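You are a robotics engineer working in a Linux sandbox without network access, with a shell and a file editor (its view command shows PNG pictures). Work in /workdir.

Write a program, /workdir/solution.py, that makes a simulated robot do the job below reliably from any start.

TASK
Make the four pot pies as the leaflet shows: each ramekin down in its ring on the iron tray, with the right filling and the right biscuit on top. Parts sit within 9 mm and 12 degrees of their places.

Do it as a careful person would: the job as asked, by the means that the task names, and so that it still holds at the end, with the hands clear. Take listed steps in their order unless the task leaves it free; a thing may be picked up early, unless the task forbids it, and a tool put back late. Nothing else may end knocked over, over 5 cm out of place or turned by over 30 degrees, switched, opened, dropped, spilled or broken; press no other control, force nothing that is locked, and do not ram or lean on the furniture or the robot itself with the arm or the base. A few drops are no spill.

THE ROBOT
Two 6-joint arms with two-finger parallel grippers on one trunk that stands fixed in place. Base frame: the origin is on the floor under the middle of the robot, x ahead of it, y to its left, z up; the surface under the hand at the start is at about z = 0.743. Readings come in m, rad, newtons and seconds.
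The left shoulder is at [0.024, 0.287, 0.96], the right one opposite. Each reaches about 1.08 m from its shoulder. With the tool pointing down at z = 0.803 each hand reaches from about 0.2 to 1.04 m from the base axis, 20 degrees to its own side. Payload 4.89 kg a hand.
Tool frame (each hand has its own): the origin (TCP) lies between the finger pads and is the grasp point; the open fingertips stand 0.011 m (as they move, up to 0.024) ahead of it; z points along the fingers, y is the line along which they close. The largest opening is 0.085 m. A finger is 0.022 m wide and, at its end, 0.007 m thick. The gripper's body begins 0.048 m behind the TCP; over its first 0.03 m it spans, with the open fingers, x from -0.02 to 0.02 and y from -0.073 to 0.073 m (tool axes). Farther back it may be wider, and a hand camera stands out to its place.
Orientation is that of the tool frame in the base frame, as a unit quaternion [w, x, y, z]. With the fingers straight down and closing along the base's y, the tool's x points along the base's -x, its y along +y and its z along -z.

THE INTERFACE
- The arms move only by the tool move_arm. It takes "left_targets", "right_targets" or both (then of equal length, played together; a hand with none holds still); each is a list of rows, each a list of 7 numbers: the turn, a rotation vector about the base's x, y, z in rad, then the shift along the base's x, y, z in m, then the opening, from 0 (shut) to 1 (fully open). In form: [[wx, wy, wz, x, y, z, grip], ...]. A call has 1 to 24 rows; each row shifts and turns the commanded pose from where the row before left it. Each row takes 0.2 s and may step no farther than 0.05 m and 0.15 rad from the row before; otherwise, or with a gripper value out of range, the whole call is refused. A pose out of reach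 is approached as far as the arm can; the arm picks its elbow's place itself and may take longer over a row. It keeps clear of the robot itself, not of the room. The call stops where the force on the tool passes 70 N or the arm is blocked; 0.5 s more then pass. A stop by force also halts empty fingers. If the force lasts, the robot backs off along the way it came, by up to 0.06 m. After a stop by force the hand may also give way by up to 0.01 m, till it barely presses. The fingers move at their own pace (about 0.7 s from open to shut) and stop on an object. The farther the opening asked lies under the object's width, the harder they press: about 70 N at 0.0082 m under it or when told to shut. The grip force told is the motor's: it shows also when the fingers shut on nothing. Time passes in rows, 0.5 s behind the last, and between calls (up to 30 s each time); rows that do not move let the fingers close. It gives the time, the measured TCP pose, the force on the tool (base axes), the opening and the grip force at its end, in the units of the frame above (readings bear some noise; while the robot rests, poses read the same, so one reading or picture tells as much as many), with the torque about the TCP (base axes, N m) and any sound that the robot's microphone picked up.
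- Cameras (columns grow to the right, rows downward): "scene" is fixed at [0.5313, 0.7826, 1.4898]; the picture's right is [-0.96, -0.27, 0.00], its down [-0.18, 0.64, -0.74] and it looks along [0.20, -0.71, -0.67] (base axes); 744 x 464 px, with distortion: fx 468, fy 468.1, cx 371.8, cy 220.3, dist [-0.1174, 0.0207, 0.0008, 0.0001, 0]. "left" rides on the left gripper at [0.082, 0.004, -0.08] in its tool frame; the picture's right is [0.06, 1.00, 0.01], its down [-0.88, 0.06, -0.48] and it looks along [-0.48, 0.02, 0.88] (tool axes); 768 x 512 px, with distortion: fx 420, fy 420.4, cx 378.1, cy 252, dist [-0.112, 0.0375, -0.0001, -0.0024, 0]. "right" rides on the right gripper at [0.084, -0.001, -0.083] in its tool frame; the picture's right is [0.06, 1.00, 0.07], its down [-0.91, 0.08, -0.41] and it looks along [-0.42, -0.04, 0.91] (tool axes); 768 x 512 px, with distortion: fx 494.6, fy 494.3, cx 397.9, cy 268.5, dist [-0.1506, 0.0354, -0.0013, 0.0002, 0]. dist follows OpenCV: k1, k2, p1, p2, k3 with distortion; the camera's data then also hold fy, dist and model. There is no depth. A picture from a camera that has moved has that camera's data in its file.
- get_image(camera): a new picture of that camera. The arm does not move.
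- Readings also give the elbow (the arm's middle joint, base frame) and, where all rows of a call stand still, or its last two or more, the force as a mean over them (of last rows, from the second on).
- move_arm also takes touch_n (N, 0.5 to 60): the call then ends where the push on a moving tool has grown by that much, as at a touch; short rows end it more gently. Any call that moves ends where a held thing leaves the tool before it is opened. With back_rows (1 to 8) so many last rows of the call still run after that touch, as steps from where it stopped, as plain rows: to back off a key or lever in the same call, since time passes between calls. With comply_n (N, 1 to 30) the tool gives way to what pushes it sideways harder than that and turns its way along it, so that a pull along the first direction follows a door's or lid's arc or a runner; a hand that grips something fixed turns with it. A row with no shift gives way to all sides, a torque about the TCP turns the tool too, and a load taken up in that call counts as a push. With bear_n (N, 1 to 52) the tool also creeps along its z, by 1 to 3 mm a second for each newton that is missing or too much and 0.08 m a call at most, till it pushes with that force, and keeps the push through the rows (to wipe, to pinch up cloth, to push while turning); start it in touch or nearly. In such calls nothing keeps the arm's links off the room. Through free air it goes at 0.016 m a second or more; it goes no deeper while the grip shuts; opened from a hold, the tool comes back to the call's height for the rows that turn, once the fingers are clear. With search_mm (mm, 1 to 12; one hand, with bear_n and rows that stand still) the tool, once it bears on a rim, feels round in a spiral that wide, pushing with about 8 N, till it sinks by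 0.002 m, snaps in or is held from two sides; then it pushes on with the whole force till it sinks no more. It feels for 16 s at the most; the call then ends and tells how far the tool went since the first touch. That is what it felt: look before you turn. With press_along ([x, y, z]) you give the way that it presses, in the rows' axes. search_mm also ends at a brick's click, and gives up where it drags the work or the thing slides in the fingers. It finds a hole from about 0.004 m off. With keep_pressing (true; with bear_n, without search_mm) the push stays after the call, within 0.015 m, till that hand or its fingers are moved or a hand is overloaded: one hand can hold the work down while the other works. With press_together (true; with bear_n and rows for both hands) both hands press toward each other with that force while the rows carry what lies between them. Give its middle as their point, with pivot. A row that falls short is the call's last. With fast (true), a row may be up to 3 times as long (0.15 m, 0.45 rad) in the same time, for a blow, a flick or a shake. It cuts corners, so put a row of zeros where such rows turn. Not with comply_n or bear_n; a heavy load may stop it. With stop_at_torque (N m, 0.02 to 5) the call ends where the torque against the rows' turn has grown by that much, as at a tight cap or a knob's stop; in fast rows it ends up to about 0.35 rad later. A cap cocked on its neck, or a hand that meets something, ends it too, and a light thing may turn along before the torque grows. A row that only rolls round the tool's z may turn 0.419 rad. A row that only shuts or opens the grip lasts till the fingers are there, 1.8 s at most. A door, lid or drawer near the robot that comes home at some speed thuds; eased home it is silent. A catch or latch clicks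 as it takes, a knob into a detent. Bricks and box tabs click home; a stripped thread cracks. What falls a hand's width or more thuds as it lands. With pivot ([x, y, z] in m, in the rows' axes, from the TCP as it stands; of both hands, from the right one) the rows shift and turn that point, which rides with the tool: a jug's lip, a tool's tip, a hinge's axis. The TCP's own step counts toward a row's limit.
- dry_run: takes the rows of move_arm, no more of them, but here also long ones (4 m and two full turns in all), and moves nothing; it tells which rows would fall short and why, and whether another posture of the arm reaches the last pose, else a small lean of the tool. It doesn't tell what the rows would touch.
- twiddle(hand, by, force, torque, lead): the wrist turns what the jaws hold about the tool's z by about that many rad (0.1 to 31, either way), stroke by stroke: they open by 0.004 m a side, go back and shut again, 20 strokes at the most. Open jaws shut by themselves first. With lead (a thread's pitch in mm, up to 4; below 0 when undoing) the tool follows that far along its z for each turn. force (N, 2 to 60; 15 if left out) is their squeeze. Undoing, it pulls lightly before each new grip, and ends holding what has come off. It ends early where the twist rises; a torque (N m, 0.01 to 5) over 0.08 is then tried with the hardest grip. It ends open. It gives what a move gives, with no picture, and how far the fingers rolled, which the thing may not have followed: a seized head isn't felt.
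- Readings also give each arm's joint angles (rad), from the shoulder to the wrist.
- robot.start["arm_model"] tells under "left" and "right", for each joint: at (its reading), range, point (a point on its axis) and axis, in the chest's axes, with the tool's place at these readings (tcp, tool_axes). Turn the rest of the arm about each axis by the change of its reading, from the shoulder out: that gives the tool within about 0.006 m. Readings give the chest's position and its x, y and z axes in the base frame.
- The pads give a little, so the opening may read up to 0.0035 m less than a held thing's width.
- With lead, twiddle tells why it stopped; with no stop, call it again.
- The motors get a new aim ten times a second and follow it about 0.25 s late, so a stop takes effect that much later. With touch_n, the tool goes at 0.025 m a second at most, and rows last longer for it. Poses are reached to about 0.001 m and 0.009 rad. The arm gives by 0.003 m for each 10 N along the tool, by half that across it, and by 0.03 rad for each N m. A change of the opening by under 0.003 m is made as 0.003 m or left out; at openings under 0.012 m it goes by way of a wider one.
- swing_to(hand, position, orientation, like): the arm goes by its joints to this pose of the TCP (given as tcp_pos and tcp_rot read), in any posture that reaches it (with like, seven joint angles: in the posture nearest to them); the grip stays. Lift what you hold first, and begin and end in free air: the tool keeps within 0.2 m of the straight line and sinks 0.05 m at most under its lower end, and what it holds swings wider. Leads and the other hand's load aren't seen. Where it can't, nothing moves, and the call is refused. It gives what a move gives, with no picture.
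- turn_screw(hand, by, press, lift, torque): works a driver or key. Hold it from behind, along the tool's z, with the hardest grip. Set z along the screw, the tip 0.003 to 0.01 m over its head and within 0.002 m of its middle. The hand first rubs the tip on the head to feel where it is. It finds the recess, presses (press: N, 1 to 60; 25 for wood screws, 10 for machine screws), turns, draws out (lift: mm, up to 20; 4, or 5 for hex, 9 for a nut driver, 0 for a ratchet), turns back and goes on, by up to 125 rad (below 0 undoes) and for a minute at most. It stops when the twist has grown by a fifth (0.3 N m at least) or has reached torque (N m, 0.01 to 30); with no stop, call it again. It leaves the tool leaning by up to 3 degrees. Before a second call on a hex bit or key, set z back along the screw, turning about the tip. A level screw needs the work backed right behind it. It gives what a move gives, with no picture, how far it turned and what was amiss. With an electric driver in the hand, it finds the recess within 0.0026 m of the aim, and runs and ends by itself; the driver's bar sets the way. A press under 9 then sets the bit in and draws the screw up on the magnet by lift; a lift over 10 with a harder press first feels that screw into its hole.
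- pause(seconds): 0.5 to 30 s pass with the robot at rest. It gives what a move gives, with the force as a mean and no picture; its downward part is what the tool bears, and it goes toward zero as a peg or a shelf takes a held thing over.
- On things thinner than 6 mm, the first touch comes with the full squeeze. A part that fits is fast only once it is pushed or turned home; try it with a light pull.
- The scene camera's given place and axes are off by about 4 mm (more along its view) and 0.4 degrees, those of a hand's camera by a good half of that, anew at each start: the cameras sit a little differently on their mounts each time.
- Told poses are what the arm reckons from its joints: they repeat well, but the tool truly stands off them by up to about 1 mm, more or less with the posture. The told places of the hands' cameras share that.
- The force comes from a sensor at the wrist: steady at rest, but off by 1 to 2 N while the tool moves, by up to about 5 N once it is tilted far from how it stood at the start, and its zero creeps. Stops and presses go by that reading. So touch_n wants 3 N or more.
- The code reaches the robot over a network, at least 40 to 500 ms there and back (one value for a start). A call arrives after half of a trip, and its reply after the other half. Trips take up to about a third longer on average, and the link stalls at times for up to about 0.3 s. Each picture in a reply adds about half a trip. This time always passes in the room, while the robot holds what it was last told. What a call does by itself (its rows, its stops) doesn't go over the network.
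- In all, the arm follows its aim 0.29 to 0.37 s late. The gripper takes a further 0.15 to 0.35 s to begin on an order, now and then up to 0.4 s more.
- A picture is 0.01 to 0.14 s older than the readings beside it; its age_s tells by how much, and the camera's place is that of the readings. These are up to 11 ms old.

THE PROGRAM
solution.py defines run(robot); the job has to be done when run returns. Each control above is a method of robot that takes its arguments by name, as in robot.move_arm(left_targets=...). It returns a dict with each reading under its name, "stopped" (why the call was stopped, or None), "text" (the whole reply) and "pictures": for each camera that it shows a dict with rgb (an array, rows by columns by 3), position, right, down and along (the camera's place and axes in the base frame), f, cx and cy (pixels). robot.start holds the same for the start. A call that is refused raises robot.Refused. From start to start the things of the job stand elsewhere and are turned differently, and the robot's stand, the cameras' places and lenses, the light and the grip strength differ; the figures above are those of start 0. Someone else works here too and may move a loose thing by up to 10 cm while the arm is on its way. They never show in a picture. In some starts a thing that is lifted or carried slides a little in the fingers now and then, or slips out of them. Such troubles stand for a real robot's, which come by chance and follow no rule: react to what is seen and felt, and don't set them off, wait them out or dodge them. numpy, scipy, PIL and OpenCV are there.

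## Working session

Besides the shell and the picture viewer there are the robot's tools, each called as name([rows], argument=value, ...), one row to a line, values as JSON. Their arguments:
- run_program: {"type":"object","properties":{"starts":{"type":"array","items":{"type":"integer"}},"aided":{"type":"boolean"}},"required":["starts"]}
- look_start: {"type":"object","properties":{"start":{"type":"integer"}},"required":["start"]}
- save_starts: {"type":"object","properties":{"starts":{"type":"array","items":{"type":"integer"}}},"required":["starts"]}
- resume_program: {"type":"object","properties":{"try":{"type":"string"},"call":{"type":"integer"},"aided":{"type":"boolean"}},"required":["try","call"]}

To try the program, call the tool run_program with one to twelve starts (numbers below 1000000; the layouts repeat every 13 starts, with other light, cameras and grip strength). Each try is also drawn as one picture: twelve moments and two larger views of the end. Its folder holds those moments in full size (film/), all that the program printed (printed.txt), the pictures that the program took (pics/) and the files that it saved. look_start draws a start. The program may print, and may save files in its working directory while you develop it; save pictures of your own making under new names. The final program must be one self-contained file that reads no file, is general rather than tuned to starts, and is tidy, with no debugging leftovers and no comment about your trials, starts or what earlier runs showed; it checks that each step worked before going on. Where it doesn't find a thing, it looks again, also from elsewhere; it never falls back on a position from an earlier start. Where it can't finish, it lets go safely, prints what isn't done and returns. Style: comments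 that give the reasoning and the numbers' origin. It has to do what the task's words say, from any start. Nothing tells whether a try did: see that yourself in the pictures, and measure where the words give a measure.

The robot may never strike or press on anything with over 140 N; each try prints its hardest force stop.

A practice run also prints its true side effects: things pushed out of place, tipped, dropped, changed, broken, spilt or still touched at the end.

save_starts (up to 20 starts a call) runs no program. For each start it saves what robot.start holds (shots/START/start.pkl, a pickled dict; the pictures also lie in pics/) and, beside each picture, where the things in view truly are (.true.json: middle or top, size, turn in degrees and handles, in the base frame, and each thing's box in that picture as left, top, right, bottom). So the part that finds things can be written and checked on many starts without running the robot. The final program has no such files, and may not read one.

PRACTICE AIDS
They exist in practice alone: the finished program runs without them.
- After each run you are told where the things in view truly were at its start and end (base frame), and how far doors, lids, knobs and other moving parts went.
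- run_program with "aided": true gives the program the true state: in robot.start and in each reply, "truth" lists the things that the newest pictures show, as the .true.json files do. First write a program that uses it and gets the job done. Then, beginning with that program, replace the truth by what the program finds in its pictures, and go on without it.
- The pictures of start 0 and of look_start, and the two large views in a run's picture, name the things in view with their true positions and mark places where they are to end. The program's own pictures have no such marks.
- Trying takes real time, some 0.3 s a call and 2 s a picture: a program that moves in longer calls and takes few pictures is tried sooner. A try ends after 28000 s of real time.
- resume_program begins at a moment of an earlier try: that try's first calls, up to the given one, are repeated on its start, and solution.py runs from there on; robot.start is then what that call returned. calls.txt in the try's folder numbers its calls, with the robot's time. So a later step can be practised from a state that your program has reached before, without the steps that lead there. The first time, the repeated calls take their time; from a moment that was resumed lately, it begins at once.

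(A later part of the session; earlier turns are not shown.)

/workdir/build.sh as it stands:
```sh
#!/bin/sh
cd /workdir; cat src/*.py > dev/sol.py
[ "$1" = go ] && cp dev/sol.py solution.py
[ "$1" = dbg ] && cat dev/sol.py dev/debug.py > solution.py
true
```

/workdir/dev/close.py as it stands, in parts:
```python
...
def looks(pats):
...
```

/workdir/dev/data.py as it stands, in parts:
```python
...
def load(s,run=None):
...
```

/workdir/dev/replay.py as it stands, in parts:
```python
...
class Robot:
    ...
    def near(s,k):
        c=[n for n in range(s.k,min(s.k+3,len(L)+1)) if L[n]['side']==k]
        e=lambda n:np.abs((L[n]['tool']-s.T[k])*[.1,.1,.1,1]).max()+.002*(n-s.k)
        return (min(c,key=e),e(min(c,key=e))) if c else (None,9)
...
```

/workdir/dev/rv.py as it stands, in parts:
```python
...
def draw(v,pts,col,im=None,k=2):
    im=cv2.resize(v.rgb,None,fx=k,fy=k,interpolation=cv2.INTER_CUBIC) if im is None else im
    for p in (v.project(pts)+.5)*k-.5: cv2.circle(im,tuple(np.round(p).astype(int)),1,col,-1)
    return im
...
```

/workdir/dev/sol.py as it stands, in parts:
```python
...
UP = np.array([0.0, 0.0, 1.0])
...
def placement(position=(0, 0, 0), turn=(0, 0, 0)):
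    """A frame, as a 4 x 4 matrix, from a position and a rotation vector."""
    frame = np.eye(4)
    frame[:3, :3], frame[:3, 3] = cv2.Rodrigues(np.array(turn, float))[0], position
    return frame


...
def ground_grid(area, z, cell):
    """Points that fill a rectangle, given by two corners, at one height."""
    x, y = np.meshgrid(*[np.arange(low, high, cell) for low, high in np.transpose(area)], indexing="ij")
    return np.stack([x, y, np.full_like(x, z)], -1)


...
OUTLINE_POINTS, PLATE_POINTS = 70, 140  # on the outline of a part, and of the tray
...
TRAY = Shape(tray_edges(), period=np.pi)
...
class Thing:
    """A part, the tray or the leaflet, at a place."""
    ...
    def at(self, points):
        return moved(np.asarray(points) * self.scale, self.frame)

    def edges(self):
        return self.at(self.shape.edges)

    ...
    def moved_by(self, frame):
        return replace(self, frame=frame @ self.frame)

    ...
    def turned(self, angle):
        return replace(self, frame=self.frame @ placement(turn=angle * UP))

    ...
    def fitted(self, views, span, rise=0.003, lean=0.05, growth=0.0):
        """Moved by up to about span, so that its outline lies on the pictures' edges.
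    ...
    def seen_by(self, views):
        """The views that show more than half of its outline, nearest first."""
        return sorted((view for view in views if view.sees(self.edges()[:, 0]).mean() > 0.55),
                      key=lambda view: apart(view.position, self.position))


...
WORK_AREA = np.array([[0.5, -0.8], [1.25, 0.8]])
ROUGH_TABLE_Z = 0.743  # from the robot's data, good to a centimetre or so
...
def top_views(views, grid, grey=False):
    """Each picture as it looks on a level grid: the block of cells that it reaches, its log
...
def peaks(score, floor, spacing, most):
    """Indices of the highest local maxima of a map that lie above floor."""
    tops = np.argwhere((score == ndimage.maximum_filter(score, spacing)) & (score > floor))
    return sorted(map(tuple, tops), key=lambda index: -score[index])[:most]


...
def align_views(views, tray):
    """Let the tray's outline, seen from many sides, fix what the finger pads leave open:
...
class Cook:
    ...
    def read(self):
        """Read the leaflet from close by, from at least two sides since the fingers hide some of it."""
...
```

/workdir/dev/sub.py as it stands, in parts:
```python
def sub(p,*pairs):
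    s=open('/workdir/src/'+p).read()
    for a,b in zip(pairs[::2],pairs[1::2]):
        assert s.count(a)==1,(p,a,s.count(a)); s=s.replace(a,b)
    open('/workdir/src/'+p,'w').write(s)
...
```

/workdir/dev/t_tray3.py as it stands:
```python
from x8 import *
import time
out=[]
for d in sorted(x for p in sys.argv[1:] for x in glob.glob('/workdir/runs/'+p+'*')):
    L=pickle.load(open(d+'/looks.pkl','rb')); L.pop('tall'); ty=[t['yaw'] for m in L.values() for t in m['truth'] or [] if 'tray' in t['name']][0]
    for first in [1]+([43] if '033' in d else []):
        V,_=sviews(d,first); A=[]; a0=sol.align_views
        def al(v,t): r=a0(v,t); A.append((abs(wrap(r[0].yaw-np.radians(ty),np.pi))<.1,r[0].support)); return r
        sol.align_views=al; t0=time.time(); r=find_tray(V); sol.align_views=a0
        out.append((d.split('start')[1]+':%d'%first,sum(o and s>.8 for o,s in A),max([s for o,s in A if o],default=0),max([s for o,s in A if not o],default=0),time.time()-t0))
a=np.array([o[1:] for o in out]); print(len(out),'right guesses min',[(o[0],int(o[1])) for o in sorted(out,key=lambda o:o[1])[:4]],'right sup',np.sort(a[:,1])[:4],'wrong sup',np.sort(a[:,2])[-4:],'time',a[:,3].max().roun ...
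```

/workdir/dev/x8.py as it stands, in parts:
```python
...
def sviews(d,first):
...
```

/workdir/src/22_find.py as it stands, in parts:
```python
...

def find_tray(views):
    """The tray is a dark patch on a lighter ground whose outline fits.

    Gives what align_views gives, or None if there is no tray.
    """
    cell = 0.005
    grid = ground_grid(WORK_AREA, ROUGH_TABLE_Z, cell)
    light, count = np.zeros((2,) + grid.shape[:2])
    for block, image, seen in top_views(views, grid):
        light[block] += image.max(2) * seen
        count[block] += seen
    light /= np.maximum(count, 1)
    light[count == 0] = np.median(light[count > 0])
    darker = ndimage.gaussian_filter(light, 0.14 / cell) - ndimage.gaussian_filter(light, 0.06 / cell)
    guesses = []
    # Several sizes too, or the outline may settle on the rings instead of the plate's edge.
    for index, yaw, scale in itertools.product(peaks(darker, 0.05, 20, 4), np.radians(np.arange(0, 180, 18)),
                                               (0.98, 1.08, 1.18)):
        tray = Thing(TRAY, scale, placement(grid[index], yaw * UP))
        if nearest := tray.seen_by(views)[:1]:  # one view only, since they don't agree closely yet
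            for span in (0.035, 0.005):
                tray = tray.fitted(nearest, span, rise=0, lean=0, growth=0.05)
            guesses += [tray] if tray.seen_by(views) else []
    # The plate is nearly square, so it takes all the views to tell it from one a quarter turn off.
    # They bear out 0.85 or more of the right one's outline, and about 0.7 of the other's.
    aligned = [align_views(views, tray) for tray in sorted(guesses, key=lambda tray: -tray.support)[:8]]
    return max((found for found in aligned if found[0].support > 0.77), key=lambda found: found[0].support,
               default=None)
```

```bash
cd /workdir; cat src/10_camera.py src/20_kit.py src/50_table.py; cat dev/close.py dev/x7.py dev/t_around.py dev/t_conf.py
```

```text
# ---------------------------------------------------------------- geometry

UP = np.array([0.0, 0.0, 1.0])


def wrap(angle, period=2 * np.pi):
    """The angle nearest to zero that differs from this one by whole periods."""
    return (angle + period / 2) % period - period / 2


def heading(angle):
    return np.array([np.cos(angle), np.sin(angle), 0.0])


def apart(a, b):
    """Distance between two places as seen from above."""
    return float(np.hypot(a[0] - b[0], a[1] - b[1]))


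def within(place, area):
    return all(area[0] <= place[:2]) and all(place[:2] <= area[1])


def placement(position=(0, 0, 0), turn=(0, 0, 0)):
    """A frame, as a 4 x 4 matrix, from a position and a rotation vector."""
    frame = np.eye(4)
    frame[:3, :3], frame[:3, 3] = cv2.Rodrigues(np.array(turn, float))[0], position
    return frame


def moved(points, frame):
    """Points given in a frame, as seen from outside it. Pairs lie in its x-y plane."""
    points = np.asarray(points)
    return points @ frame[:3, :points.shape[-1]].T + frame[:3, 3]


def arc(centre, radius, start=0.0, end=2 * np.pi):
    angles = np.linspace(start, end, 49)
    return np.c_[centre[0] + radius * np.cos(angles), centre[1] + radius * np.sin(angles)]


def circle(radius):
    return arc((0, 0), radius)


def at_height(points, z):
    return np.c_[points, np.full(len(points), z)]


def ground_grid(area, z, cell):
    """Points that fill a rectangle, given by two corners, at one height."""
    x, y = np.meshgrid(*[np.arange(low, high, cell) for low, high in np.transpose(area)], indexing="ij")
    return np.stack([x, y, np.full_like(x, z)], -1)


def trace(corners, count):
    """An edge model of a polyline: evenly spaced points, each paired with one just beyond it."""
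    run = np.r_[0, np.cumsum(np.linalg.norm(np.diff(corners, axis=0), axis=1))]
    stations = (np.arange(count)[:, None] + [0.5, 0.6]) * run[-1] / count
    return np.stack([np.interp(stations, run, column) for column in np.transpose(corners)], -1)


# ---------------------------------------------------------------- the gripper's shape

MAX_OPENING = 0.085
PAD_HALF_WIDTH = 0.011
PAD_THICKNESS = 0.007


def tip_ahead(opening):
    """How far the fingertips stand ahead of the TCP.

    The fingers swing on 57 mm links, so they advance on a circle as they shut,
    from about 11 mm to 24 mm as the robot's data say.
    """
    sideways = 0.0376 - (MAX_OPENING - opening) / 2
    return np.sqrt(0.05715 ** 2 - sideways ** 2) - 0.0326


def finger_boxes(opening):
    """Points (tool frame) that outline boxes round each finger's pad, back and knuckle."""
    inner, tip = opening / 2, tip_ahead(opening)
    # Half the width, the extent outwards from the pad's face, the extent back from the tip.
    boxes = [(PAD_HALF_WIDTH, (0.0, PAD_THICKNESS), (0.0, 0.038)),
             (0.009, (0.0, 0.015), (0.005, 0.04)),
             (0.02, (-0.002, 0.034), (0.037, 0.056)),
             (0.02, (-0.016, 0.034), (0.052, 0.07))]
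    return np.array([[(x, side * (inner + y), tip - z) for x in (-half, 0, half) for y in outwards for z in back]
                     for side in (-1, 1) for half, outwards, back in boxes])


def pad_edges(opening):
    """The straight edges of both pads that the hand camera sees against the background.

    Measured in hand camera pictures: the rubber stands 0.55 mm inside the told opening, a pad
    is 6.4 mm thick, and the outline crosses its rounded corner 2.8 mm short of the tip.
    """
    far, near, tip = -0.0101, 0.0116, tip_ahead(opening) + 0.00035
    corner_x, corner_z = 0.0112, tip - 0.0028
    edges = []
    for side in (-1, 1):
        inner = side * (opening / 2 - 0.00055)
        outer = inner + side * 0.0064
        edges += [trace([[0.006, inner, tip], [-0.006, inner, tip]], 8),
                  trace([[far, inner, tip - 0.005], [far, inner, tip - 0.028]], 14),
                  trace([[near, outer, tip - 0.004], [near, outer, tip - 0.007]], 3),
                  trace([[corner_x, inner + side * 0.001, corner_z],
                         [corner_x, outer - side * 0.001, corner_z]], 8)]
    return np.concatenate(edges)


# ---------------------------------------------------------------- pictures

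GRAIN = 12  # grey levels added to each picture, which keep the grain in black areas from counting


class View:
    """A hand camera's picture, with the camera's place and lens."""

    def __init__(self, picture, side, tool, opening):
        self.side, self.tool = side, tool
        self.position = np.array(picture["position"], float)
        self.axes = np.array([picture["right"], picture["down"], picture["along"]], float)
        self.focal = np.array([picture["f"], picture.get("fy", picture["f"])])
        self.centre = np.array([picture["cx"], picture["cy"]])
        self.distortion = np.array(picture.get("dist", np.zeros(5)), float)
        # In logarithms an edge is as strong in shadow as in light, whatever the colour cast.
        self.log = np.log(cv2.GaussianBlur(np.asarray(picture["rgb"], np.float32), (0, 0), 0.9) + GRAIN)
        self.grey = self.log.mean(2)
        self.clear = np.zeros(self.grey.shape, np.uint8)
        self.clear[3:-3, 3:-3] = 1
        if opening is not None:
            self.hide(moved(finger_boxes(opening), tool))

    def displacement(self, mount):
        """What a mount's error, a shift and a turn about the TCP in tool axes, does to the camera."""
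        return self.tool @ placement(mount[:3], mount[3:]) @ np.linalg.inv(self.tool)

    def correct(self, mount):
        frame = self.displacement(mount)
        self.position, self.axes = moved(self.position, frame), self.axes @ frame[:3, :3].T

    def as_if_corrected(self, points, mount):
        """Moving the points the other way looks the same as moving the camera."""
        return moved(points, np.linalg.inv(self.displacement(mount)))

    def hide(self, bodies):
        """Stop trusting the pixels that these convex bodies cover, each given by its points."""
        self.clear = self.clear.copy()
        for points in bodies:
            hull = cv2.convexHull(self.project(points).round().astype(np.int32))
            cv2.fillConvexPoly(self.clear, hull, 0)
            cv2.polylines(self.clear, [hull], True, 0, 7)

    def without(self, *bodies):
        view = copy.copy(self)
        view.hide(bodies)
        return view

    def project(self, points):
        local = (np.asarray(points) - self.position) @ self.axes.T
        flat = local[..., :2] / np.maximum(local[..., 2:], 1e-3)
        x, y = np.moveaxis(np.clip(flat, -10, 10), -1, 0)
        k1, k2, p1, p2, k3 = self.distortion
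        r2 = np.minimum(x * x + y * y, 2.2)  # the lens formula holds only out to the corners
        gain = 1 + r2 * (k1 + r2 * (k2 + r2 * k3))
        bent = np.stack([x * gain + 2 * p1 * x * y + p2 * (r2 + 2 * x * x),
                         y * gain + p1 * (r2 + 2 * y * y) + 2 * p2 * x * y], -1)
        return bent * self.focal + self.centre

    def sees(self, points):
        return sample(self.clear, self.project(points), cv2.INTER_NEAREST) > 0

    def colours(self, points):
        """Log colours at those of the points that are in view."""
        return sample(self.log, self.project(points))[self.sees(points)]


def sample(image, pixels, method=cv2.INTER_LINEAR):
    """The image's values at a list or a grid of pixels; zero outside the image."""
    grid = pixels.astype(np.float32).reshape(len(pixels), -1, 2)
    pieces = np.array_split(grid, len(grid) // 30000 + 1)  # OpenCV counts rows in 16 bits
    values = np.concatenate([cv2.remap(image, piece, None, method) for piece in pieces])
    return values.reshape(pixels.shape[:-1] + image.shape[2:])


def nearest_edges(view, edges, span, roughness):
    """Look up to span metres to either side of each model edge for an edge in the picture.

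    Gives the pixels found, the normals along which they were sought, which model edges
    are in view, and which of these found an edge. The normals measure in pixels or in units
    of the model's roughness, whichever is coarser.
    """
    pixels, beyond = np.moveaxis(view.project(edges), 1, 0)
    along = (beyond - pixels) / (np.linalg.norm(beyond - pixels, axis=1, keepdims=True) + 1e-12)
    normals = along[:, ::-1] * [1, -1]
    per_metre = view.focal[0] / np.median(np.linalg.norm(edges[:, 0] - view.position, axis=1))
    reach = max(2, int(round(span * per_metre)))
    steps = np.arange(-reach - 2, reach + 3)
    lines = pixels[:, None] + steps[:, None] * normals[:, None]
    # Back from logarithms here, which would shift a blurred edge towards its dark side.
    profile = np.exp(sum(sample(view.log, lines + k * along[:, None]) for k in (-1.5, 0, 1.5)) / 3)
    glaring = profile[:, reach + 1:reach + 4].min((1, 2)) > 245 + GRAIN
    profile /= profile.mean(1, keepdims=True)
    slope = np.linalg.norm(profile[:, 2:] - profile[:, :-2], axis=2)
    before, here, after = slope[:, :-2], slope[:, 1:-1], slope[:, 2:]
    clear = sample(view.clear, lines, cv2.INTER_NEAREST)[:, 2:-2] > 0
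    # Grain and wood figure give slopes up to about 0.025. The root lets a faint edge
    # close by win over a strong one farther off.
    peak = (here >= before) & (here > after) & (here > 0.03) & clear
    merit = peak * np.sqrt(here) * np.exp(-(steps[2:-2] / reach) ** 2)
    best = (np.arange(len(edges)), merit.argmax(1))
    bend = np.minimum(before[best] - 2 * here[best] + after[best], -1e-6)
    offset = steps[2:-2][best[1]] + np.clip((before[best] - after[best]) / (2 * bend), -1, 1)
    in_view = clear[:, reach] & (peak[best] | ~glaring)  # where all is white, no edge can show
    return pixels + offset[:, None] * normals, normals / max(1, roughness * per_metre), in_view, in_view & peak[best]


def fit_edges(views, model, doubt, span, roughness=0.0005):
    """Find the parameters for which the model's edges, one set for each view, lie on edges in the pictures.

    doubt is how far each parameter may plausibly be from zero, span how far off the edges may
    be at first. Gives the parameters and the share of the edges in view that bears them out.
    """
    doubt = np.array(doubt, float)
    change = np.zeros(len(doubt))  # in units of doubt

    def misses(trial):
        return np.concatenate([((view.project(edges[:, 0]) - pixels) * normals).sum(1)[found]
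                               for view, edges, (pixels, normals, _, found)
                               in zip(views, model(trial * doubt), matches)])

    for width in np.geomspace(span, 0.001, 6 if span > 0.003 else 4):
        matches = [nearest_edges(view, edges, width, roughness) for view, edges in zip(views, model(change * doubt))]
        miss = misses(change)
        if len(miss) < 15:
            return 0 * doubt, 0.0
        slopes = np.stack([misses(change + 0.01 * axis) - miss for axis in np.eye(len(doubt))], 1) / 0.01
        for _ in range(4):
            # Cauchy weights: edges that belong to something else lose their say.
            weights = 1 / (1 + (miss / max(0.8, 1.5 * np.median(np.abs(miss)))) ** 2)
            step = np.linalg.solve((slopes.T * weights) @ slopes + np.eye(len(doubt)),
                                   -(slopes.T * weights) @ miss - change)
            change, miss = change + step, miss + slopes @ step
    return change * doubt, (np.abs(miss) < 1.5).sum() / sum(match[2].sum() for match in matches)


def calibrate_mount(pictures, side, tool, opening):
    """A hand camera's error on its mount, from where it sees its own finger pads; zero if it doesn't.

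    The pictures share one opening; tool is the hand's frame for the first of them. Their
    per-pixel upper quartile keeps the dark fingers sharp and blurs the rest to a bright ground.
    """
    blend = np.percentile([picture["rgb"] for picture in pictures], 75, axis=0)
    view = View({**pictures[0], "rgb": blend}, side, tool, None)
    pads = moved(pad_edges(opening), tool)

    def fit(guess):
        change, support = fit_edges([view], lambda change: [view.as_if_corrected(pads, guess + change)],
                                    [0.004] * 3 + [0.006] * 3, 0.004, roughness=0)
        return guess + change, support

    # The robot's data allow about 2.5 mm and 0.25 degrees. That is enough to mistake one
    # edge of a pad for another, hence several first guesses.
    guesses = [np.array([x, y, 0, 0, 0, 0]) for x, y in itertools.product((0, -0.004, 0.004), repeat=2)]
    mount, support = max(map(fit, guesses), key=lambda result: result[1])
    return mount if support > 0.7 else np.zeros(6)


# ---------------------------------------------------------------- the kit

# Sizes are those of the kit with 74 mm ramekins, measured in hand camera pictures.
# A kit is larger or smaller as a whole; its scale is taken from the tray.
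OUTLINE_POINTS, PLATE_POINTS = 70, 140  # on the outline of a part, and of the tray


class Grip(NamedTuple):
    """A way to hold a part, in the part's own axes."""
    line: float  # heading of the line along which the fingers close
    middle: tuple  # between the pads
    width: float
    cant: float = 0.0  # lean of the gripped faces


@dataclass(eq=False)
class Shape:
    """What all things of one sort have in common. A part's origin is the middle of its top."""
    edges: np.ndarray
    radius: float = 0.0
    height: float = 0.0
    taper: float = 1.0  # size of its foot against that of its outline
    grips: tuple = ()
    period: float = None  # the turn after which it looks the same again; None if it is round
    crown: float = 0.0  # radius within which its top hides the edges behind it

    @property
    def outline(self):
        return self.edges[:OUTLINE_POINTS, 0, :2]


def top_edges(outline, depth=0.0):
    """An edge model of a level outline that lies so far under a part's top."""
    return trace(at_height(outline, -depth), OUTLINE_POINTS)


def heart_outline():
    """Two lobes and a point along -y, about the middle of the smallest circle round it."""
    right = np.r_[[[0.0, -0.0285]], arc((0.012, 0.0073), 0.0141, -0.705, 2.59)]
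    return np.r_[right, right[-2::-1] * [-1, 1]]


def star_outline():
    """Five rounded points, one of them along +y."""
    notch = 0.0163 * heading(0.3 * np.pi)[:2]
    point = np.r_[[notch], arc((0.0, 0.0225), 0.004, 0.5, np.pi - 0.5)]
    return np.concatenate([moved(point, placement(turn=0.4 * np.pi * k * UP))[:, :2] for k in range(5)] + [[notch]])


def tray_edges():
    """The outline of the plate, halfway up its side, and of the two handle bars."""
    corner = 0.0306
    plate = np.concatenate([arc((TRAY_HALF - corner) * signs, corner, k * np.pi / 2, (k + 1) * np.pi / 2)
                            for k, signs in enumerate([(1, 1), (-1, 1), (-1, -1), (1, -1)])])
    bars = [trace([[x, -0.025, 0.0205], [x, 0.025, 0.0205]], 6) for x in (-0.1452, -0.1382, 0.1382, 0.1452)]
    return np.concatenate([trace(at_height(np.r_[plate, plate[:1]], 0.0018), PLATE_POINTS)] + bars)


# A ramekin is nearly as wide as the open hand, so it is held by its wall, which tapers by 4 degrees.
< truncated lines 331-449 >
...edges(views, lambda change: list(map(self.nudged(change).at, shown)), doubt, span)
        return replace(self.nudged(change), support=support)

    def gone_from(self, views):
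        """Whether the views show a fair stretch of where its outline should be, and it isn't there."""
        shown = sum(view.sees(self.edges()[:, 0]).sum() for view in views)
        return shown > 25 and self.fitted(views, 0.003, rise=0, lean=0).support < 0.65

    def seen_by(self, views):
        """The views that show more than half of its outline, nearest first."""
        return sorted((view for view in views if view.sees(self.edges()[:, 0]).mean() > 0.55),
                      key=lambda view: apart(view.position, self.position))


def best_seen(things):
    """The thing whose outline fits best; None if none fits well."""
    return max((thing for thing in things if thing.support > WELL_SEEN), key=lambda thing: thing.support, default=None)


# ---------------------------------------------------------------- what is where

TALLEST = 0.28  # a sauce bottle, with some to spare
# How far under a part's top the fingers reach: half a ramekin's wall, and as little of
# the food as holds it well, since the fingers can't follow it into the ramekin.
RAMEKIN_DEPTH, FOOD_DEPTH = 0.019, 0.010
RIM_CLEARANCE = 0.0045  # of the fingertips when they let go of food; a tilt takes up to 2.5 mm of it


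def sits_at(part, goal):
    """The task allows 9 mm and 12 degrees; what the cameras may be off by is taken away from that.

    A ramekin that rests on its ring's rim leans by only 6 degrees, so it gets a closer limit.
    A filling needs no margin, since the wall keeps one that lies flat within the task's limits.
    """
    distance, angle = {RAMEKIN: (0.007, 4), FILLING: (0.009, 12)}.get(part.shape, (0.007, 9))
    return (part.name == goal.name and apart(part.position, goal.position) < distance
            and abs(part.position[2] - goal.position[2]) < distance
            and max(part.slant, abs(wrap(part.facing(goal.yaw).yaw - goal.yaw))) < np.radians(angle))


class Table:
    """What the cameras have found on the table, and what the leaflet asks for."""

    def __init__(self):
        self.tray = self.leaflet = self.tall = None
        self.parts, self.recipe = [], []

    @property
    def z(self):
        return self.tray.position[2]

    def goals(self):
        """Each part as it is to sit in the end."""
        floors = RINGS.copy()
        for ring, name, turn in self.recipe:
            shape, scale = SHAPES[name], self.tray.scale
            top = (floors[ring] + shape.height * UP) * scale
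            floors[ring, 2] += RAMEKIN_FLOOR if shape is RAMEKIN else shape.height
            yield Thing(shape, scale, self.tray.frame @ placement(top, turn * UP), name)

    def open_goals(self):
        return [goal for goal in self.goals() if not any(sits_at(part, goal) for part in self.parts)]

    def loose(self):
        return [part for part in self.parts if not any(sits_at(part, goal) for goal in self.goals())]

    def lacks(self, name):
        return sum(part.name == name for part in self.parts) < sum(goal.name == name for goal in self.goals())

    def stack_at(self, place):
        return [part for part in self.parts if apart(part.position, place) < 0.015]

    def on_top_of(self, thing):
        return [part for part in self.stack_at(thing.position) if part.position[2] > thing.position[2] + 0.012]

    def tray_has_gone(self, views):
        """Where the tray stands, 0.85 or more of its outline is clearly darker inside than outside."""
        points, beyond = np.moveaxis(TRAY.edges[:PLATE_POINTS], 1, 0)
        outwards = np.cross(beyond - points, UP) / np.linalg.norm(beyond - points, axis=1, keepdims=True)
        inside, outside = self.tray.at([points - 0.005 * outwards, points + 0.005 * outwards])
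        darker = []
        for view in views:
            view = view.without(*(part.hull() for part in self.parts))
            if (seen := view.sees(inside) & view.sees(outside)).any():
                darker += list((view.colours(outside[seen]) - view.colours(inside[seen])).max(1) > 0.3)
        return len(darker) > 15 * len(views) and np.mean(darker) < 0.6

    def has_gone(self, part, views):
        near = part.seen_by(views)[:4]
        if self.on_top_of(part) or not part.gone_from(near):
            return False
        # A ramekin's rim may hide some of its filling's outline, but not its colours.
        return part.shape is not FILLING or identified(part, near).name != part.name

    def update(self, views, area, floors):
        """Forget the parts that have gone from the area, and take in those that the views show there."""
        if self.leaflet:  # its drawings look like parts
            views = [view.without(self.leaflet.at(SHEET_CORNERS)) for view in views]
        self.parts = [part for part in self.parts if not (within(part.position, area) and self.has_gone(part, views))]
        self.parts += [part for part in find_parts(views, self.tray.scale, area, floors)
                       if not any(rivals(part, known) for known in self.parts)]

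    def renew(self, tray, views):
        """Take in a survey. What is in its place has gone wherever the tray went."""
        loose = self.loose()
        self.parts = [part if part in loose else part.moved_by(tray.frame @ np.linalg.inv(self.tray.frame))
                      for part in self.parts]
        self.tray = tray
        points, score = solid_points(views, self.z)
        self.leaflet = find_leaflet(views, points[score > SURE], self.z)
        self.tall = tall_things(points, score, self.z)
        self.update(views, WORK_AREA, [self.z, self.z + BOARD_THICKNESS])

    def posts(self, floor, without=(), leeway=Leeway()):
        """Everything as posts, with one so wide that it stands for a floor at the given height."""
        posts = [[0, 0, floor, 10]] + [[*part.position[:2], part.hull()[:, 2].max(), part.radius]
                                       for part in self.parts if part not in without]
        handles = self.tray.at([(x, y, 0.024) for x in (-0.14, -0.122, 0.122, 0.14)
                                for y in np.linspace(-0.035, 0.035, 5)])
        sheet, tall = np.zeros((0, 3)), self.tall
        if self.leaflet:
            sheet = self.leaflet.at([(x, y) for x in np.linspace(-0.5, 0.5, 12)
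                                     for y in np.linspace(0, SHEET_HEIGHT, 6)])
            tall = tall[cKDTree(sheet).query(tall)[0] > 0.04]
        tall = tall + np.outer(np.clip(self.z + TALLEST - tall[:, 2], 0, leeway.taller), UP)
        return np.r_[posts, with_radius(handles, 0.01), with_radius(sheet + 0.01 * UP, 0.02),
                     with_radius(tall + 0.015 * UP, leeway.wider)]

    def route_posts(self):
        """Loose parts may have been moved meanwhile, so the floor is as high as the highest of them."""
        if not self.tray:
            return np.array([[0, 0, ROUGH_TABLE_Z + TALLEST + 0.02, 10]])
        return self.posts(max([self.z + 0.03] + [part.position[2] for part in self.loose()]))

    def free_spots(self):
        """Places to put a part down for a while. Between things that stand on the table, there is table."""
        known = [part.position for part in self.parts] + list(self.tray.at(1.6 * RINGS))
        known += [self.leaflet.position] if self.leaflet else []
        spots = ground_grid(WORK_AREA, self.z, 0.03).reshape(-1, 3)
        spots = spots[Delaunay(np.array(known)[:, :2]).find_simplex(spots[:, :2]) >= 0]
        room = 0.05  # a ramekin's radius and a finger
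        off_tray = np.abs(moved(spots, np.linalg.inv(self.tray.frame))[:, :2]) > TRAY_HALF * self.tray.scale + room
        clear = gaps(with_radius(spots, room), self.posts(self.z)[1:])[0] > 0
        return spots[off_tray.any(1) & clear.all(1)]

    def plan(self, arms, part, goal):
        """How one arm takes the part to where it is let go over the goal; None if neither can."""
        stack = self.stack_at(goal.position)
        for leeway in LEEWAYS:
            depth = leeway.depth * (RAMEKIN_DEPTH if part.shape is RAMEKIN else FOOD_DEPTH)
            drop = max([0] + [base.position[2] + RIM_CLEARANCE + depth - goal.position[2]
                              for base in stack if base.shape is RAMEKIN and base is not part])
            plan = plan_move(arms, part, goal.moved_by(placement(drop * UP)), self.posts(self.z, [part], leeway),
                             self.posts(self.z, [part, *stack], leeway), depth, leeway.finger_room)
            if plan:
                return plan
        return None

    def plan_relay(self, arms, part):
        """How to take the part to a free spot from which it can go on to its place; None if there is no way."""
        goal = next(goal for goal in [*self.open_goals(), part] if goal.name == part.name)
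        spots = sorted(self.free_spots(), key=lambda spot: max(apart(spot, arm.shoulder) for arm in arms))
        for spot, yaw in itertools.product(spots[:30:3], (goal.yaw, part.yaw)):
            # The spot may be on the board. If it isn't, the part drops by the board's thickness.
            between = replace(part, frame=placement(spot + (BOARD_THICKNESS + part.height) * UP, yaw * UP))
            if (plan := self.plan(arms, part, between)) and self.plan(arms, between, goal):
                return plan
        return None
"""close-range looks of aided runs, with the truth"""
from rv import *
def true_part(t,sc):
    sh=SHAPES[t['name']]
    f=placement([*t['centre'][:2],(t['centre'][2]+sum(t['foot_top_z']))/3+sh.height*sc/2 if t['tilt']<1 else t['centre'][2]+sh.height*sc/2],np.radians(t['yaw'])*UP)@placement([0,-{HEART:-.0036,STAR:.0027}.get(sh,0)*sc,0])
    p=Thing(sh,sc,f,t['name']); p.tilt=t['tilt']; return p
def nearest_true(m,part,reach=.02):
    c=[true_part(t,part.scale) for t in m['truth'] if t['name']==part.name]
    c=[q for q in c if np.linalg.norm(q.position-part.position)<reach]
    if not c: return None
    q=c[0].facing(part.yaw); q.tilt=c[0].tilt; return q
def looks(pats):
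    for d in sorted(x for p in pats for x in glob.glob('/workdir/runs/'+p+'*')):
        L=pickle.load(open(d+'/looks.pkl','rb')); seen=set()
        fs=[f for f in sorted(glob.glob(d+'/pics/*.png'),key=lambda f:int(os.path.basename(f).split('_')[0])) if not os.path.basename(f).startswith('000')]
        for n,m in L.items():
            if n=='tall' or not ('expect' in m or m['load']): continue
            key=(tuple(np.round(m['tool'][:3,3]/.03)),bool(m['load']),(m['load'] or m['expect'])[0])
            if key in seen: continue
            seen.add(key)
            def mk(n=n,m=m,fs=fs):
                p=loadpic(fs[n-1]); v=View(p,m['side'],m['tool'],m['opening']); v.correct(m['mount']); v.rgb=p['rgb']; return v
            tray=thing(m['tray'])
            if m['load']: kind='held'; e=thing(m['load']).moved_by(m['tool'])
            else:
                e=thing(m['expect']); kind='placed' if apart(e.position,tray.position)<.1 else 'pick'
            yield d[-11:].replace('_start','/')+':%d'%n,kind,m,mk,e,tray
def report(E):
    for k in sorted(E):
        a=np.array([e[1:] for e in E[k]],float); w=np.argsort(a[:,-1])[:2]
        print(f'{k:16} n{len(a):3}',a.mean(0)[:-1].round(1),'sd',a.std(0)[:-1].round(1),'max',np.abs(a).max(0)[:-1].round(1),E[k][np.hypot(a[:,0],a[:,1]).argmax()][0],'sup',np.percentile(a[:,-1],[0,10,50]),E[k][w[0]][0])
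def err(m,p,q,foot=False):
    """error along the camera's heading, across it, and up"""
    h=-m['tool'][:2,0]; h=h/np.linalg.norm(h); d=((p.position+p.foot)-(q.position+q.foot))*500
    return [d[:2]@h,d[:2]@[-h[1],h[0]],d[2],np.degrees(p.slant)-getattr(q,'tilt',0),p.support]
from close import *
ims=[]
for tag,kind,m,mk,e,tray in looks(['033']):
    v=mk(); q=max((e.moved_by(placement(s)).fitted([v],.003) for s in itertools.product((0,-.003,.003),(0,-.003,.003),[0])),key=lambda p:p.support)
    E=q.edges(); px,nr,iv,fo=nearest_edges(v,E,.001,.0005); miss=((v.project(E[:,0])-px)*nr).sum(1); ok=fo&(np.abs(miss)<1.5)
    F=q.at(q.near_foot(v)); f=nearest_edges(v,F,.001,.0005)
    print(tag,kind,'sup %.2f outer %.2f inner %.2f found %.2f foot %.2f n%d'%(q.support,ok[:70].sum()/iv[:70].sum(),ok[70:].sum()/iv[70:].sum(),fo.sum()/iv.sum(),f[3].sum()/max(1,f[2].sum()),f[2].sum()))
    im=draw(v,E[ok,0],(0,200,0)); im=draw(v,E[iv&~ok,0],(255,0,0),im); c=(v.project(q.position)*2).astype(int)
    ims.append(cv2.resize(cv2.getRectSubPix(im,(520,520),tuple(map(float,c))),(400,400),interpolation=cv2.INTER_AREA))
cv2.imwrite('/workdir/view/a.png',np.hstack(ims[:3])[...,::-1])
from close import *
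import sys,time
for d in sorted(x for p in sys.argv[2:] for x in glob.glob('/workdir/runs/'+p+'*')):
    run=os.path.basename(d); seen=set()
    for l in open(d+'/printed.txt'):
        g=re.match(r'around (\d+) \[ *([-\d.]+) +([-\d.]+) *\]',l)
        if not g: continue
        n=int(g[1]); place=np.array([float(g[2]),float(g[3])])/1000
        m=pickle.load(open(d+'/looks.pkl','rb'))[n]
        tray=thing(m['tray']); key=(tuple(np.round(place/.1)),sum(apart(t['centre'],tray.position)<.1 for t in m['truth']))
        if key in seen: continue
        seen.add(key)
        V=[rview(run,k) for k in range(n-3,n+1)]
        T=Table(); T.tray=tray; T.leaflet=m['leaflet'] and thing(m['leaflet']); T.parts=[thing(p) for p in m['parts']] if sys.argv[1]=='keep' else []
        old=list(T.parts); t0=time.time()
        T.update(V,[place-.16,place+.16],T.z+np.array([0,.008,.018,.028,.038,.048]))
        tr={tuple(t['centre']):true_part(t,tray.scale) for v in V for t in v.m['truth'] if t['name'] in SHAPES}.values()
        same=lambda p,q:p.name==q.name and np.linalg.norm(p.position-q.position)<.006
        out=['TRAYGONE'] if tray.gone_from(tray.seen_by(V)) else []
        out+=['miss %s(%d)'%(q.name,len(q.seen_by(V))) for q in tr if np.abs(q.position[:2]-place).max()<.13 and not any(same(p,q) for p in T.parts) and not any(apart(o.position,q.position)<.01 and o is not q and o.shape is not RAMEKIN and (q.shape is RAMEKIN or o.position[2]>q.position[2]) for o in tr)]
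        out+=['EXTRA %s %s %.2f'%(p.name,(p.position*1000).round(),p.support) for p in T.parts if p not in old and not any(same(p,q) for q in tr)]
        out+=['FORGOT '+p.name for p in old if p not in T.parts and any(same(p,q) for q in tr)]
        print(run[:3],run[9:],n,len(T.parts),len(tray.seen_by(V)),*out,end=' | ')
    print()
from close import *
import sys
E={}
for tag,kind,m,mk,e,tray in looks(sys.argv[1:]):
    if kind=='held' or os.environ.get('RND') and e.shape is not ROUND: continue
    q=nearest_true(m,e); v=mk(); nm=e.name.split()[-1] if 'ramekin' in e.name else e.name.split()[0]
    h=confirmed(e,v)
    if q and h: E.setdefault(kind+' '+nm,[]).append([tag]+err(m,h,q))
    elif q: print('MISSED',tag,e.name)
    elif h: print('FALSE',tag,e.name,h.support)
report(E)
```

```bash
cd /workdir/dev; python x8.py; python - <<'E'
import pickle,numpy as np
for f in (1,43):
    m=pickle.load(open('/tmp/mo_033_start9071_%d'%f,'rb')); print(f,{k:(v*1000).round(1) for k,v in m.items()})
L=pickle.load(open('/workdir/runs/033_start9071/looks.pkl','rb')); L.pop('tall')
for n,m in L.items():
    if n in(1,2,14,15,28,29,42,43,44,56,57,70): print(n,m['side'],m['tool'][:3,3].round(3),m['opening'])
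E
cat /workdir/runs/033_start9071/printed.txt | cut -c1-220 | head -40
```

```text
1 12:22/0.99/0.70 12:22/0.99/0.70 12:22/0.99/0.70 12:25/1.03/0.51 12:101/1.02/0.56 12:112/1.07/0.90 12:112/1.07/0.89 12:112/1.07/0.89 12:112/1.07/0.89 12:112/1.07/0.89 12:112/1.07/0.89 12:112/1.07/0.89 22:4/0.90/0.61 22:94/0.89/0.67 =>0.92 =>0.92 =>0.92 =>0.92 =>0.92 =>0.92 =>0.92 =>0.71
43 13:21/1.00/0.73 13:21/1.00/0.72 13:21/1.00/0.72 13:112/0.97/0.68 13:112/1.07/0.55 22:4/0.95/0.83 22:4/1.03/0.55 22:4/0.98/0.67 22:94/0.95/0.71 22:92/1.02/0.62 22:94/0.96/0.74 =>0.62 =>0.61 =>0.73 =>0.73 =>0.72 =>0.61 =>0.68 =>0.52
1 {'left': array([ 0.7,  2.1,  0.5,  1.5,  0.2, -3. ]), 'right': array([-0.1, -1.3,  1.3, -4.1, -0.1,  4.6])}
43 {'left': array([ 1.1,  2.1,  0.2,  0.5, -0.7, -2.3]), 'right': array([ 0.2, -1.7,  1.9, -3.7,  1. ,  5.4])}
1 left [0.677 0.064 1.17 ] 0.0851
2 left [0.716 0.151 1.17 ] 0.0851
14 left [0.877 0.051 1.16 ] 0.0851
15 right [ 0.678 -0.063  1.17 ] 0.0851
28 right [ 0.877 -0.051  1.16 ] 0.0851
29 left [0.944 0.16  1.062] 0.0851
42 left [0.682 0.314 0.969] 0.0851
43 left [0.668 0.048 1.17 ] 0.0851
44 left [0.709 0.132 1.17 ] 0.0851
56 left [0.87  0.034 1.16 ] 0.0851
57 right [ 0.668 -0.049  1.171] 0.0851
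70 right [ 0.869 -0.034  1.16 ] 0.0851
survey the tray (array([826.7, 103.1, 728.7]), np.float64(-68.3), np.float64(1.101)) 12 [array([0.7, 2.1, 0.5]), array([-0.1, -1.3,  1.3])]
recipe 30 [('wr', 0), ('wr', 0), ('rr', 0), ('br', 0), ('gf', 0), ('gf', 0), ('vf', 0), ('vf', 0), ('rb', 180), ('rb', 0), ('hb', 0), ('sb', 0)]
t 137 call 66 plan white ramekin [872.4 384.2 774. ] ('left', np.float64(0.02), array([15.,  4.,  0.]), array([21.7]))
   conf 31 [0.5 0.1 0.3] yaw -0.0 sl 0.9 sup 0.87 
   load pic 32 [0. 0. 0.] yaw 0.0 sl 0.5 sup 0.87 F 77.6 w 5.9
   follow [ 0.2  0.5 11.8] [0.3 0.4 0.1] [ 0.1 -0.3  0.4] stopped in row 11 (left hand): the force on the tool changed
   conf 33 None ('[-0.3 -0.2  1.1] yaw 0.0 sl 1.2 sup 0.79', 'white ramekin')
Looking again, because the white ramekin doesn't sit in its place yet.
around 37 [869.4 141.6] 12 []
t 183 call 92 plan white ramekin [708.6 391.6 775.3] ('left', np.float64(0.03), array([-60.,   4.,   0.]), array([-68.3]))
   conf 38 None ('[ 1.5 -1.1 -3.5] yaw 0.0 sl 3.4 sup 0.77', 'white ramekin')
Looking again, because the white ramekin isn't where it was.
around 42 [674.  372.8] 11 [('blue ramekin', array([783.2, 529.9, 773.7]), 1), ('red ramekin', array([641.8, 538.7, 775.9]), 1)]
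survey a white ramekin (array([832.7,  87.7, 729.3]), np.float64(21.7), np.float64(1.024)) 10 [array([1.1, 2.1, 0.2]), array([ 0.2, -1.7,  1.9])]
Not finished, because a white ramekin can't be found. Not in place: white ramekin, white ramekin, red ramekin, blue ramekin, gravy filling, gravy filling, vegetable filling, vegetable filling, round biscuit, round biscui
cpu 58.251617853
                                                                                                                                                                                                                            
```

```bash
cd /workdir; sed -n 68,200p src/20_kit.py
```

```text
              radius=0.0268, height=0.0186, taper=0.945, grips=(Grip(0, (0, 0), 0.0533),), crown=0.0245)
# Each of these grips has one pad on a straight side or on two points, so the biscuit can't swivel.
HEART = Shape(top_edges(heart_outline()), radius=0.0285, height=0.0186, taper=0.99, period=2 * np.pi,
              grips=(Grip(-0.705, (-0.005, 0.0014), 0.0473), Grip(0.705, (0.005, 0.0014), 0.0473),
                     Grip(np.pi / 2, (0, -0.0036), 0.0505)))
STAR = Shape(top_edges(star_outline()), radius=0.028, height=0.0186, taper=0.99, period=0.4 * np.pi,
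             grips=(Grip(np.pi / 2, (0, 0.003), 0.049),))
SHAPES = {"white ramekin": RAMEKIN, "red ramekin": RAMEKIN, "blue ramekin": RAMEKIN,
          "gravy filling": FILLING, "vegetable filling": FILLING,
          "round biscuit": ROUND, "heart biscuit": HEART, "star biscuit": STAR}

RAMEKIN_FLOOR = 0.005
TRAY_FLOOR = 0.005
BOARD_THICKNESS = 0.008
# The tray's origin is the middle of its underside, and its x runs through the handles. The rings
# are listed as the leaflet shows them from above: back left, back right, front left, front right.
TRAY_HALF = np.array([0.11235, 0.10465])
TRAY = Shape(tray_edges(), period=np.pi)
RINGS = np.array([[x, y, TRAY_FLOOR] for y in (0.0496, -0.0496) for x in (-0.0523, 0.0523)])

WELL_SEEN = 0.7  # share of an outline; true ones reach 0.8 to 1, chance ones about 0.6


@dataclass(eq=False)
class Thing:
    """A part, the tray or the leaflet, at a place."""
    shape: Shape
    scale: float
    frame: np.ndarray
    name: str = None
    support: float = 0.0  # share of its outline that the pictures bear out

    @property
    def position(self):
        return self.frame[:3, 3]

    @property
    def foot(self):
        return self.at([0, 0, -self.shape.height])

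    @property
    def yaw(self):
        return np.arctan2(self.frame[1, 0] - self.frame[0, 1], self.frame[0, 0] + self.frame[1, 1])

    @property
    def slant(self):
        return np.arccos(min(1.0, self.frame[2, 2]))

    @property
    def radius(self):
        return self.shape.radius * self.scale

    @property
    def height(self):
        return self.shape.height * self.scale

    def at(self, points):
        return moved(np.asarray(points) * self.scale, self.frame)

    def edges(self):
        return self.at(self.shape.edges)

    def edges_shown(self, view):
        """The edges that its own top doesn't hide from the camera, in its own axes."""
        points = self.shape.edges[:, 0]
        sight = moved(view.position, np.linalg.inv(self.frame)) - points
        through_top = points - sight * points[:, 2:] / sight[:, 2:]
        return self.shape.edges[np.linalg.norm(through_top, axis=1) >= self.shape.crown]

    def near_foot(self, view):
        """The edges of its foot that face the camera, in its own axes."""
        foot = self.shape.edges[:OUTLINE_POINTS] * self.shape.taper * [1, 1, 0] - self.shape.height * UP
        outwards = np.cross(foot[:, 1] - foot[:, 0], UP)
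        sight = moved(view.position, np.linalg.inv(self.frame)) - foot[:, 0]
        facing = (outwards * sight).sum(1) / np.linalg.norm(outwards, axis=1) / np.linalg.norm(sight, axis=1)
        return foot[facing > 0.25]

    def hull(self):
        """Points round its top and its foot."""
        return self.at(np.concatenate([at_height(self.shape.outline[::2], z) for z in (0, -self.shape.height)]))

    def disc(self, inner, outer):
        """Points spread over its top, between two shares of its radius."""
        return self.at(np.concatenate([arc((0, 0), share * self.shape.radius, share, share + 2 * np.pi)
                                       for share in np.linspace(inner, outer, 12)]))

    def moved_by(self, frame):
        return replace(self, frame=frame @ self.frame)

    def levelled(self):
        """Without a slant so small that it may be the cameras' error."""
        return replace(self, frame=placement(self.position, self.yaw * UP)) if self.slant < np.radians(6) else self

    def turned(self, angle):
        return replace(self, frame=self.frame @ placement(turn=angle * UP))

    def facing(self, yaw):
        """The same thing with its axes named so that its yaw comes nearest to this one."""
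        period = self.shape.period
        return self.turned(round((yaw - self.yaw) / period) * period if period else yaw - self.yaw)

    def nudged(self, change):
        """Shifted, turned (both in its own axes) and grown by seven small numbers."""
        return replace(self, frame=self.frame @ placement(change[:3], change[3:6]), scale=self.scale * (1 + change[6]))

    def fitted(self, views, span, rise=0.003, lean=0.05, growth=0.0):
        """Moved by up to about span, so that its outline lies on the pictures' edges.

        The other numbers say how far off its height, its slant and its size may be.
        """
        doubt = [2 * span, 2 * span, rise, lean, lean, 0.2 if self.shape.period else 0.0, growth]
        shown = [self.edges_shown(view) for view in views]
        change, support = fit_edges(views, lambda change: list(map(self.nudged(change).at, shown)), doubt, span)
        return replace(self.nudged(change), support=support)

    def gone_from(self, views):
        """Whether the views show a fair stretch of where its outline should be, and it isn't there."""
        shown = sum(view.sees(self.edges()[:, 0]).sum() for view in views)
        return shown > 25 and self.fitted(views, 0.003, rise=0, lean=0).support < 0.65

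    def seen_by(self, views):
        """The views that show more than half of its outline, nearest first."""
        return sorted((view for view in views if view.sees(self.edges()[:, 0]).mean() > 0.55),
                      key=lambda view: apart(view.position, self.position))


def best_seen(things):
    """The thing whose outline fits best; None if none fits well."""
    return max((thing for thing in things if thing.support > WELL_SEEN), key=lambda thing: thing.support, default=None)
```

```bash
cd /workdir/dev; cat > x9.py <<'E'
from x8 import *
V,L=sviews('/workdir/runs/033_start9071',43)
true=Thing(TRAY,1.101,placement([.8267,.1031,.7287],np.radians(-68.3)*UP))
print([V.index(v) for v in true.seen_by(V)])
cell=.005; grid=ground_grid(WORK_AREA,ROUGH_TABLE_Z,cell); light,count=np.zeros((2,)+grid.shape[:2])
for block,image,seen in top_views(V,grid):
    light[block]+=image.max(2)*seen; count[block]+=seen
light/=np.maximum(count,1); light[count==0]=np.median(light[count>0])
darker=ndimage.gaussian_filter(light,.14/cell)-ndimage.gaussian_filter(light,.06/cell)
pk=peaks(darker,.05,20,4); print([(grid[i].round(3),darker[i].round(2)) for i in pk])
v=V[13]; im=draw(v,true.edges()[:,0],(0,255,0)); im=draw(v,np.array([grid[i] for i in pk]),(255,0,0),im)
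im=cv2.resize(im,None,fx=.5,fy=.5,interpolation=cv2.INTER_AREA)
l=np.clip(np.exp(light)-12,0,255).astype(np.uint8); l=cv2.cvtColor(cv2.resize(l,(768,int(768*l.shape[0]/l.shape[1]))),cv2.COLOR_GRAY2RGB)
cv2.imwrite('/workdir/view/a.png',np.vstack([im,l])[...,::-1])
print(sol.align_views(V,true)[0].support)
E
python x9.py
```

```text
[12, 13, 27, 11, 1, 2, 0, 26, 10, 14, 3, 15, 9, 16, 4, 5, 17, 6]
[(array([0.82, 0.07, 0.74]), np.float64(0.51)), (array([ 1.2 , -0.58,  0.74]), np.float64(0.2)), (array([0.99, 0.8 , 0.74]), np.float64(0.19)), (array([1.21, 0.44, 0.74]), np.float64(0.16))]
0.901652559451834
```

View /workdir/view/a.png

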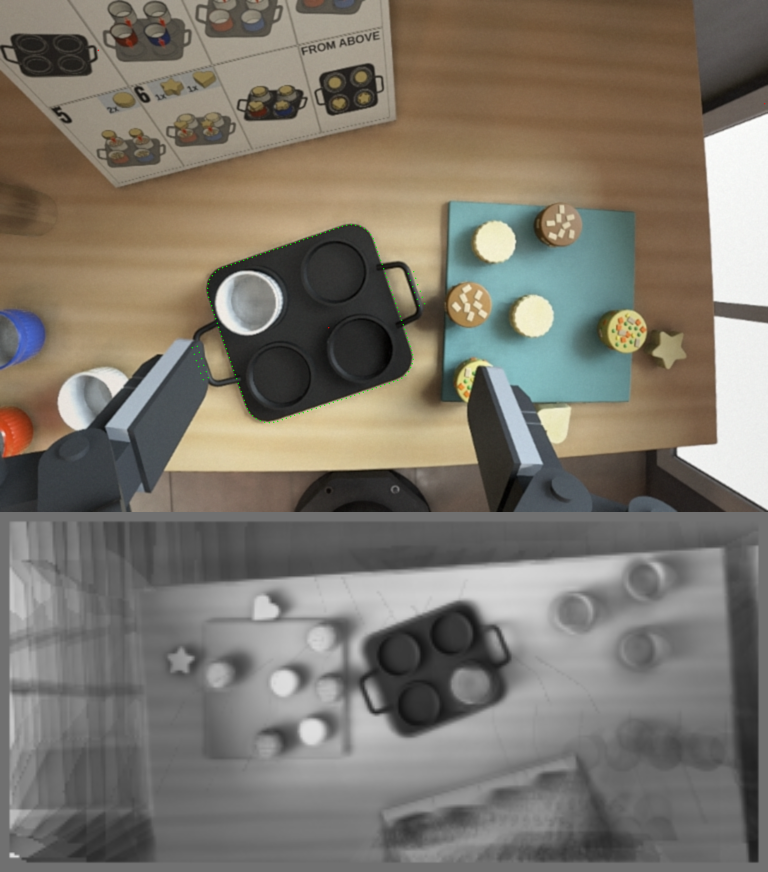

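```bash
cd /workdir/dev; cat sub.py; python - <<'E'
from sub import *
s=open('/workdir/src/22_find.py').read()
a=s.index('def find_tray(views):')
s=s[:a]+'''def plate_margins(tray):
    """Points 5 mm inside and 5 mm outside the outline of the tray's plate."""
    points, beyond = np.moveaxis(TRAY.edges[:PLATE_POINTS], 1, 0)
    outwards = np.cross(beyond - points, UP) / np.linalg.norm(beyond - points, axis=1, keepdims=True)
    return tray.at([points - 0.005 * outwards, points + 0.005 * outwards])


def find_tray(views):
    """Seek the tray by its dark border, which shows whatever stands in the rings.

    Gives what align_views gives, or None if there is no tray.
    """
    cell, half = 0.005, 40  # the kernels reach 0.2 m to each side
    grid = ground_grid(WORK_AREA, ROUGH_TABLE_Z, cell)
    light, count = np.zeros((2,) + grid.shape[:2])
    for block, image, seen in top_views(views, grid):
        light[block] += image.max(2) * seen
        count[block] += seen
    light /= np.maximum(count, 1)
    light[count == 0] = np.median(light[count > 0])

    def best_place(yaw, scale):
        tray, kernel = Thing(TRAY, scale, placement(turn=yaw * UP)), np.zeros((2 * half + 1,) * 2)
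        for points, sign in zip(plate_margins(tray), (-1, 1)):
            np.add.at(kernel, tuple(np.round(points[:, :2] / cell).astype(int).T + half), sign)
        darker = cv2.filter2D(light, -1, kernel)
        return darker.max(), tray.moved_by(placement(grid.reshape(-1, 3)[darker.argmax()]))

    # These steps leave the outline at most 5 mm off.
    guesses = itertools.product(np.radians(np.arange(0, 180, 5)), np.arange(0.86, 1.22, 0.04))
    best = sorted(itertools.starmap(best_place, guesses), key=lambda guess: -guess[0])[:4]
    # The plate is nearly square, so each guess is also tried a quarter turn round. The views bear
    # out 0.85 or more of the right one's outline, and about 0.7 of the other's.
    aligned = [align_views(views, tray.turned(turn).fitted(near[:1], 0.012, rise=0, lean=0, growth=0.05))
               for _, tray in best for turn in (0, np.pi / 2) if (near := tray.seen_by(views))]
    return max((found for found in aligned if found[0].support > 0.77), key=lambda found: found[0].support,
               default=None)
'''
open('/workdir/src/22_find.py','w').write(s)
sub('50_table.py','''        points, beyond = np.moveaxis(TRAY.edges[:PLATE_POINTS], 1, 0)
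        outwards = np.cross(beyond - points, UP) / np.linalg.norm(beyond - points, axis=1, keepdims=True)
        inside, outside = self.tray.at([points - 0.005 * outwards, points + 0.005 * outwards])
''','''        inside, outside = plate_margins(self.tray)
''')
E
cd ..; ./build.sh; cd dev; python x8.py; time timeout 550 python t_tray3.py 033 029 030 031 021 020
```

```text
def sub(p,*pairs):
    s=open('/workdir/src/'+p).read()
    for a,b in zip(pairs[::2],pairs[1::2]):
        assert s.count(a)==1,(p,a,s.count(a)); s=s.replace(a,b)
    open('/workdir/src/'+p,'w').write(s)
def between(p,a,b,new):
    s=open('/workdir/src/'+p).read()
    i=s.index(a); j=s.index(b,i) if b else len(s)
    open('/workdir/src/'+p,'w').write(s[:i]+new+s[j:])
1 =>0.92 =>0.62 =>0.92 =>0.70 =>0.92 =>0.69 =>0.92 =>0.52
43 =>0.90 =>0.47 =>0.90 =>0.41 =>0.90 =>0.68 =>0.90 =>0.68
36 right guesses min [('42:1', 3), ('45:1', 3), ('51:1', 3), ('48:1', 3)] right sup [0.87 0.87 0.87 0.87] wrong sup [0.74 0.75 0.75 0.75] time 3.1
real	2m11.047s
user	2m6.816s
sys	0m1.225s
```

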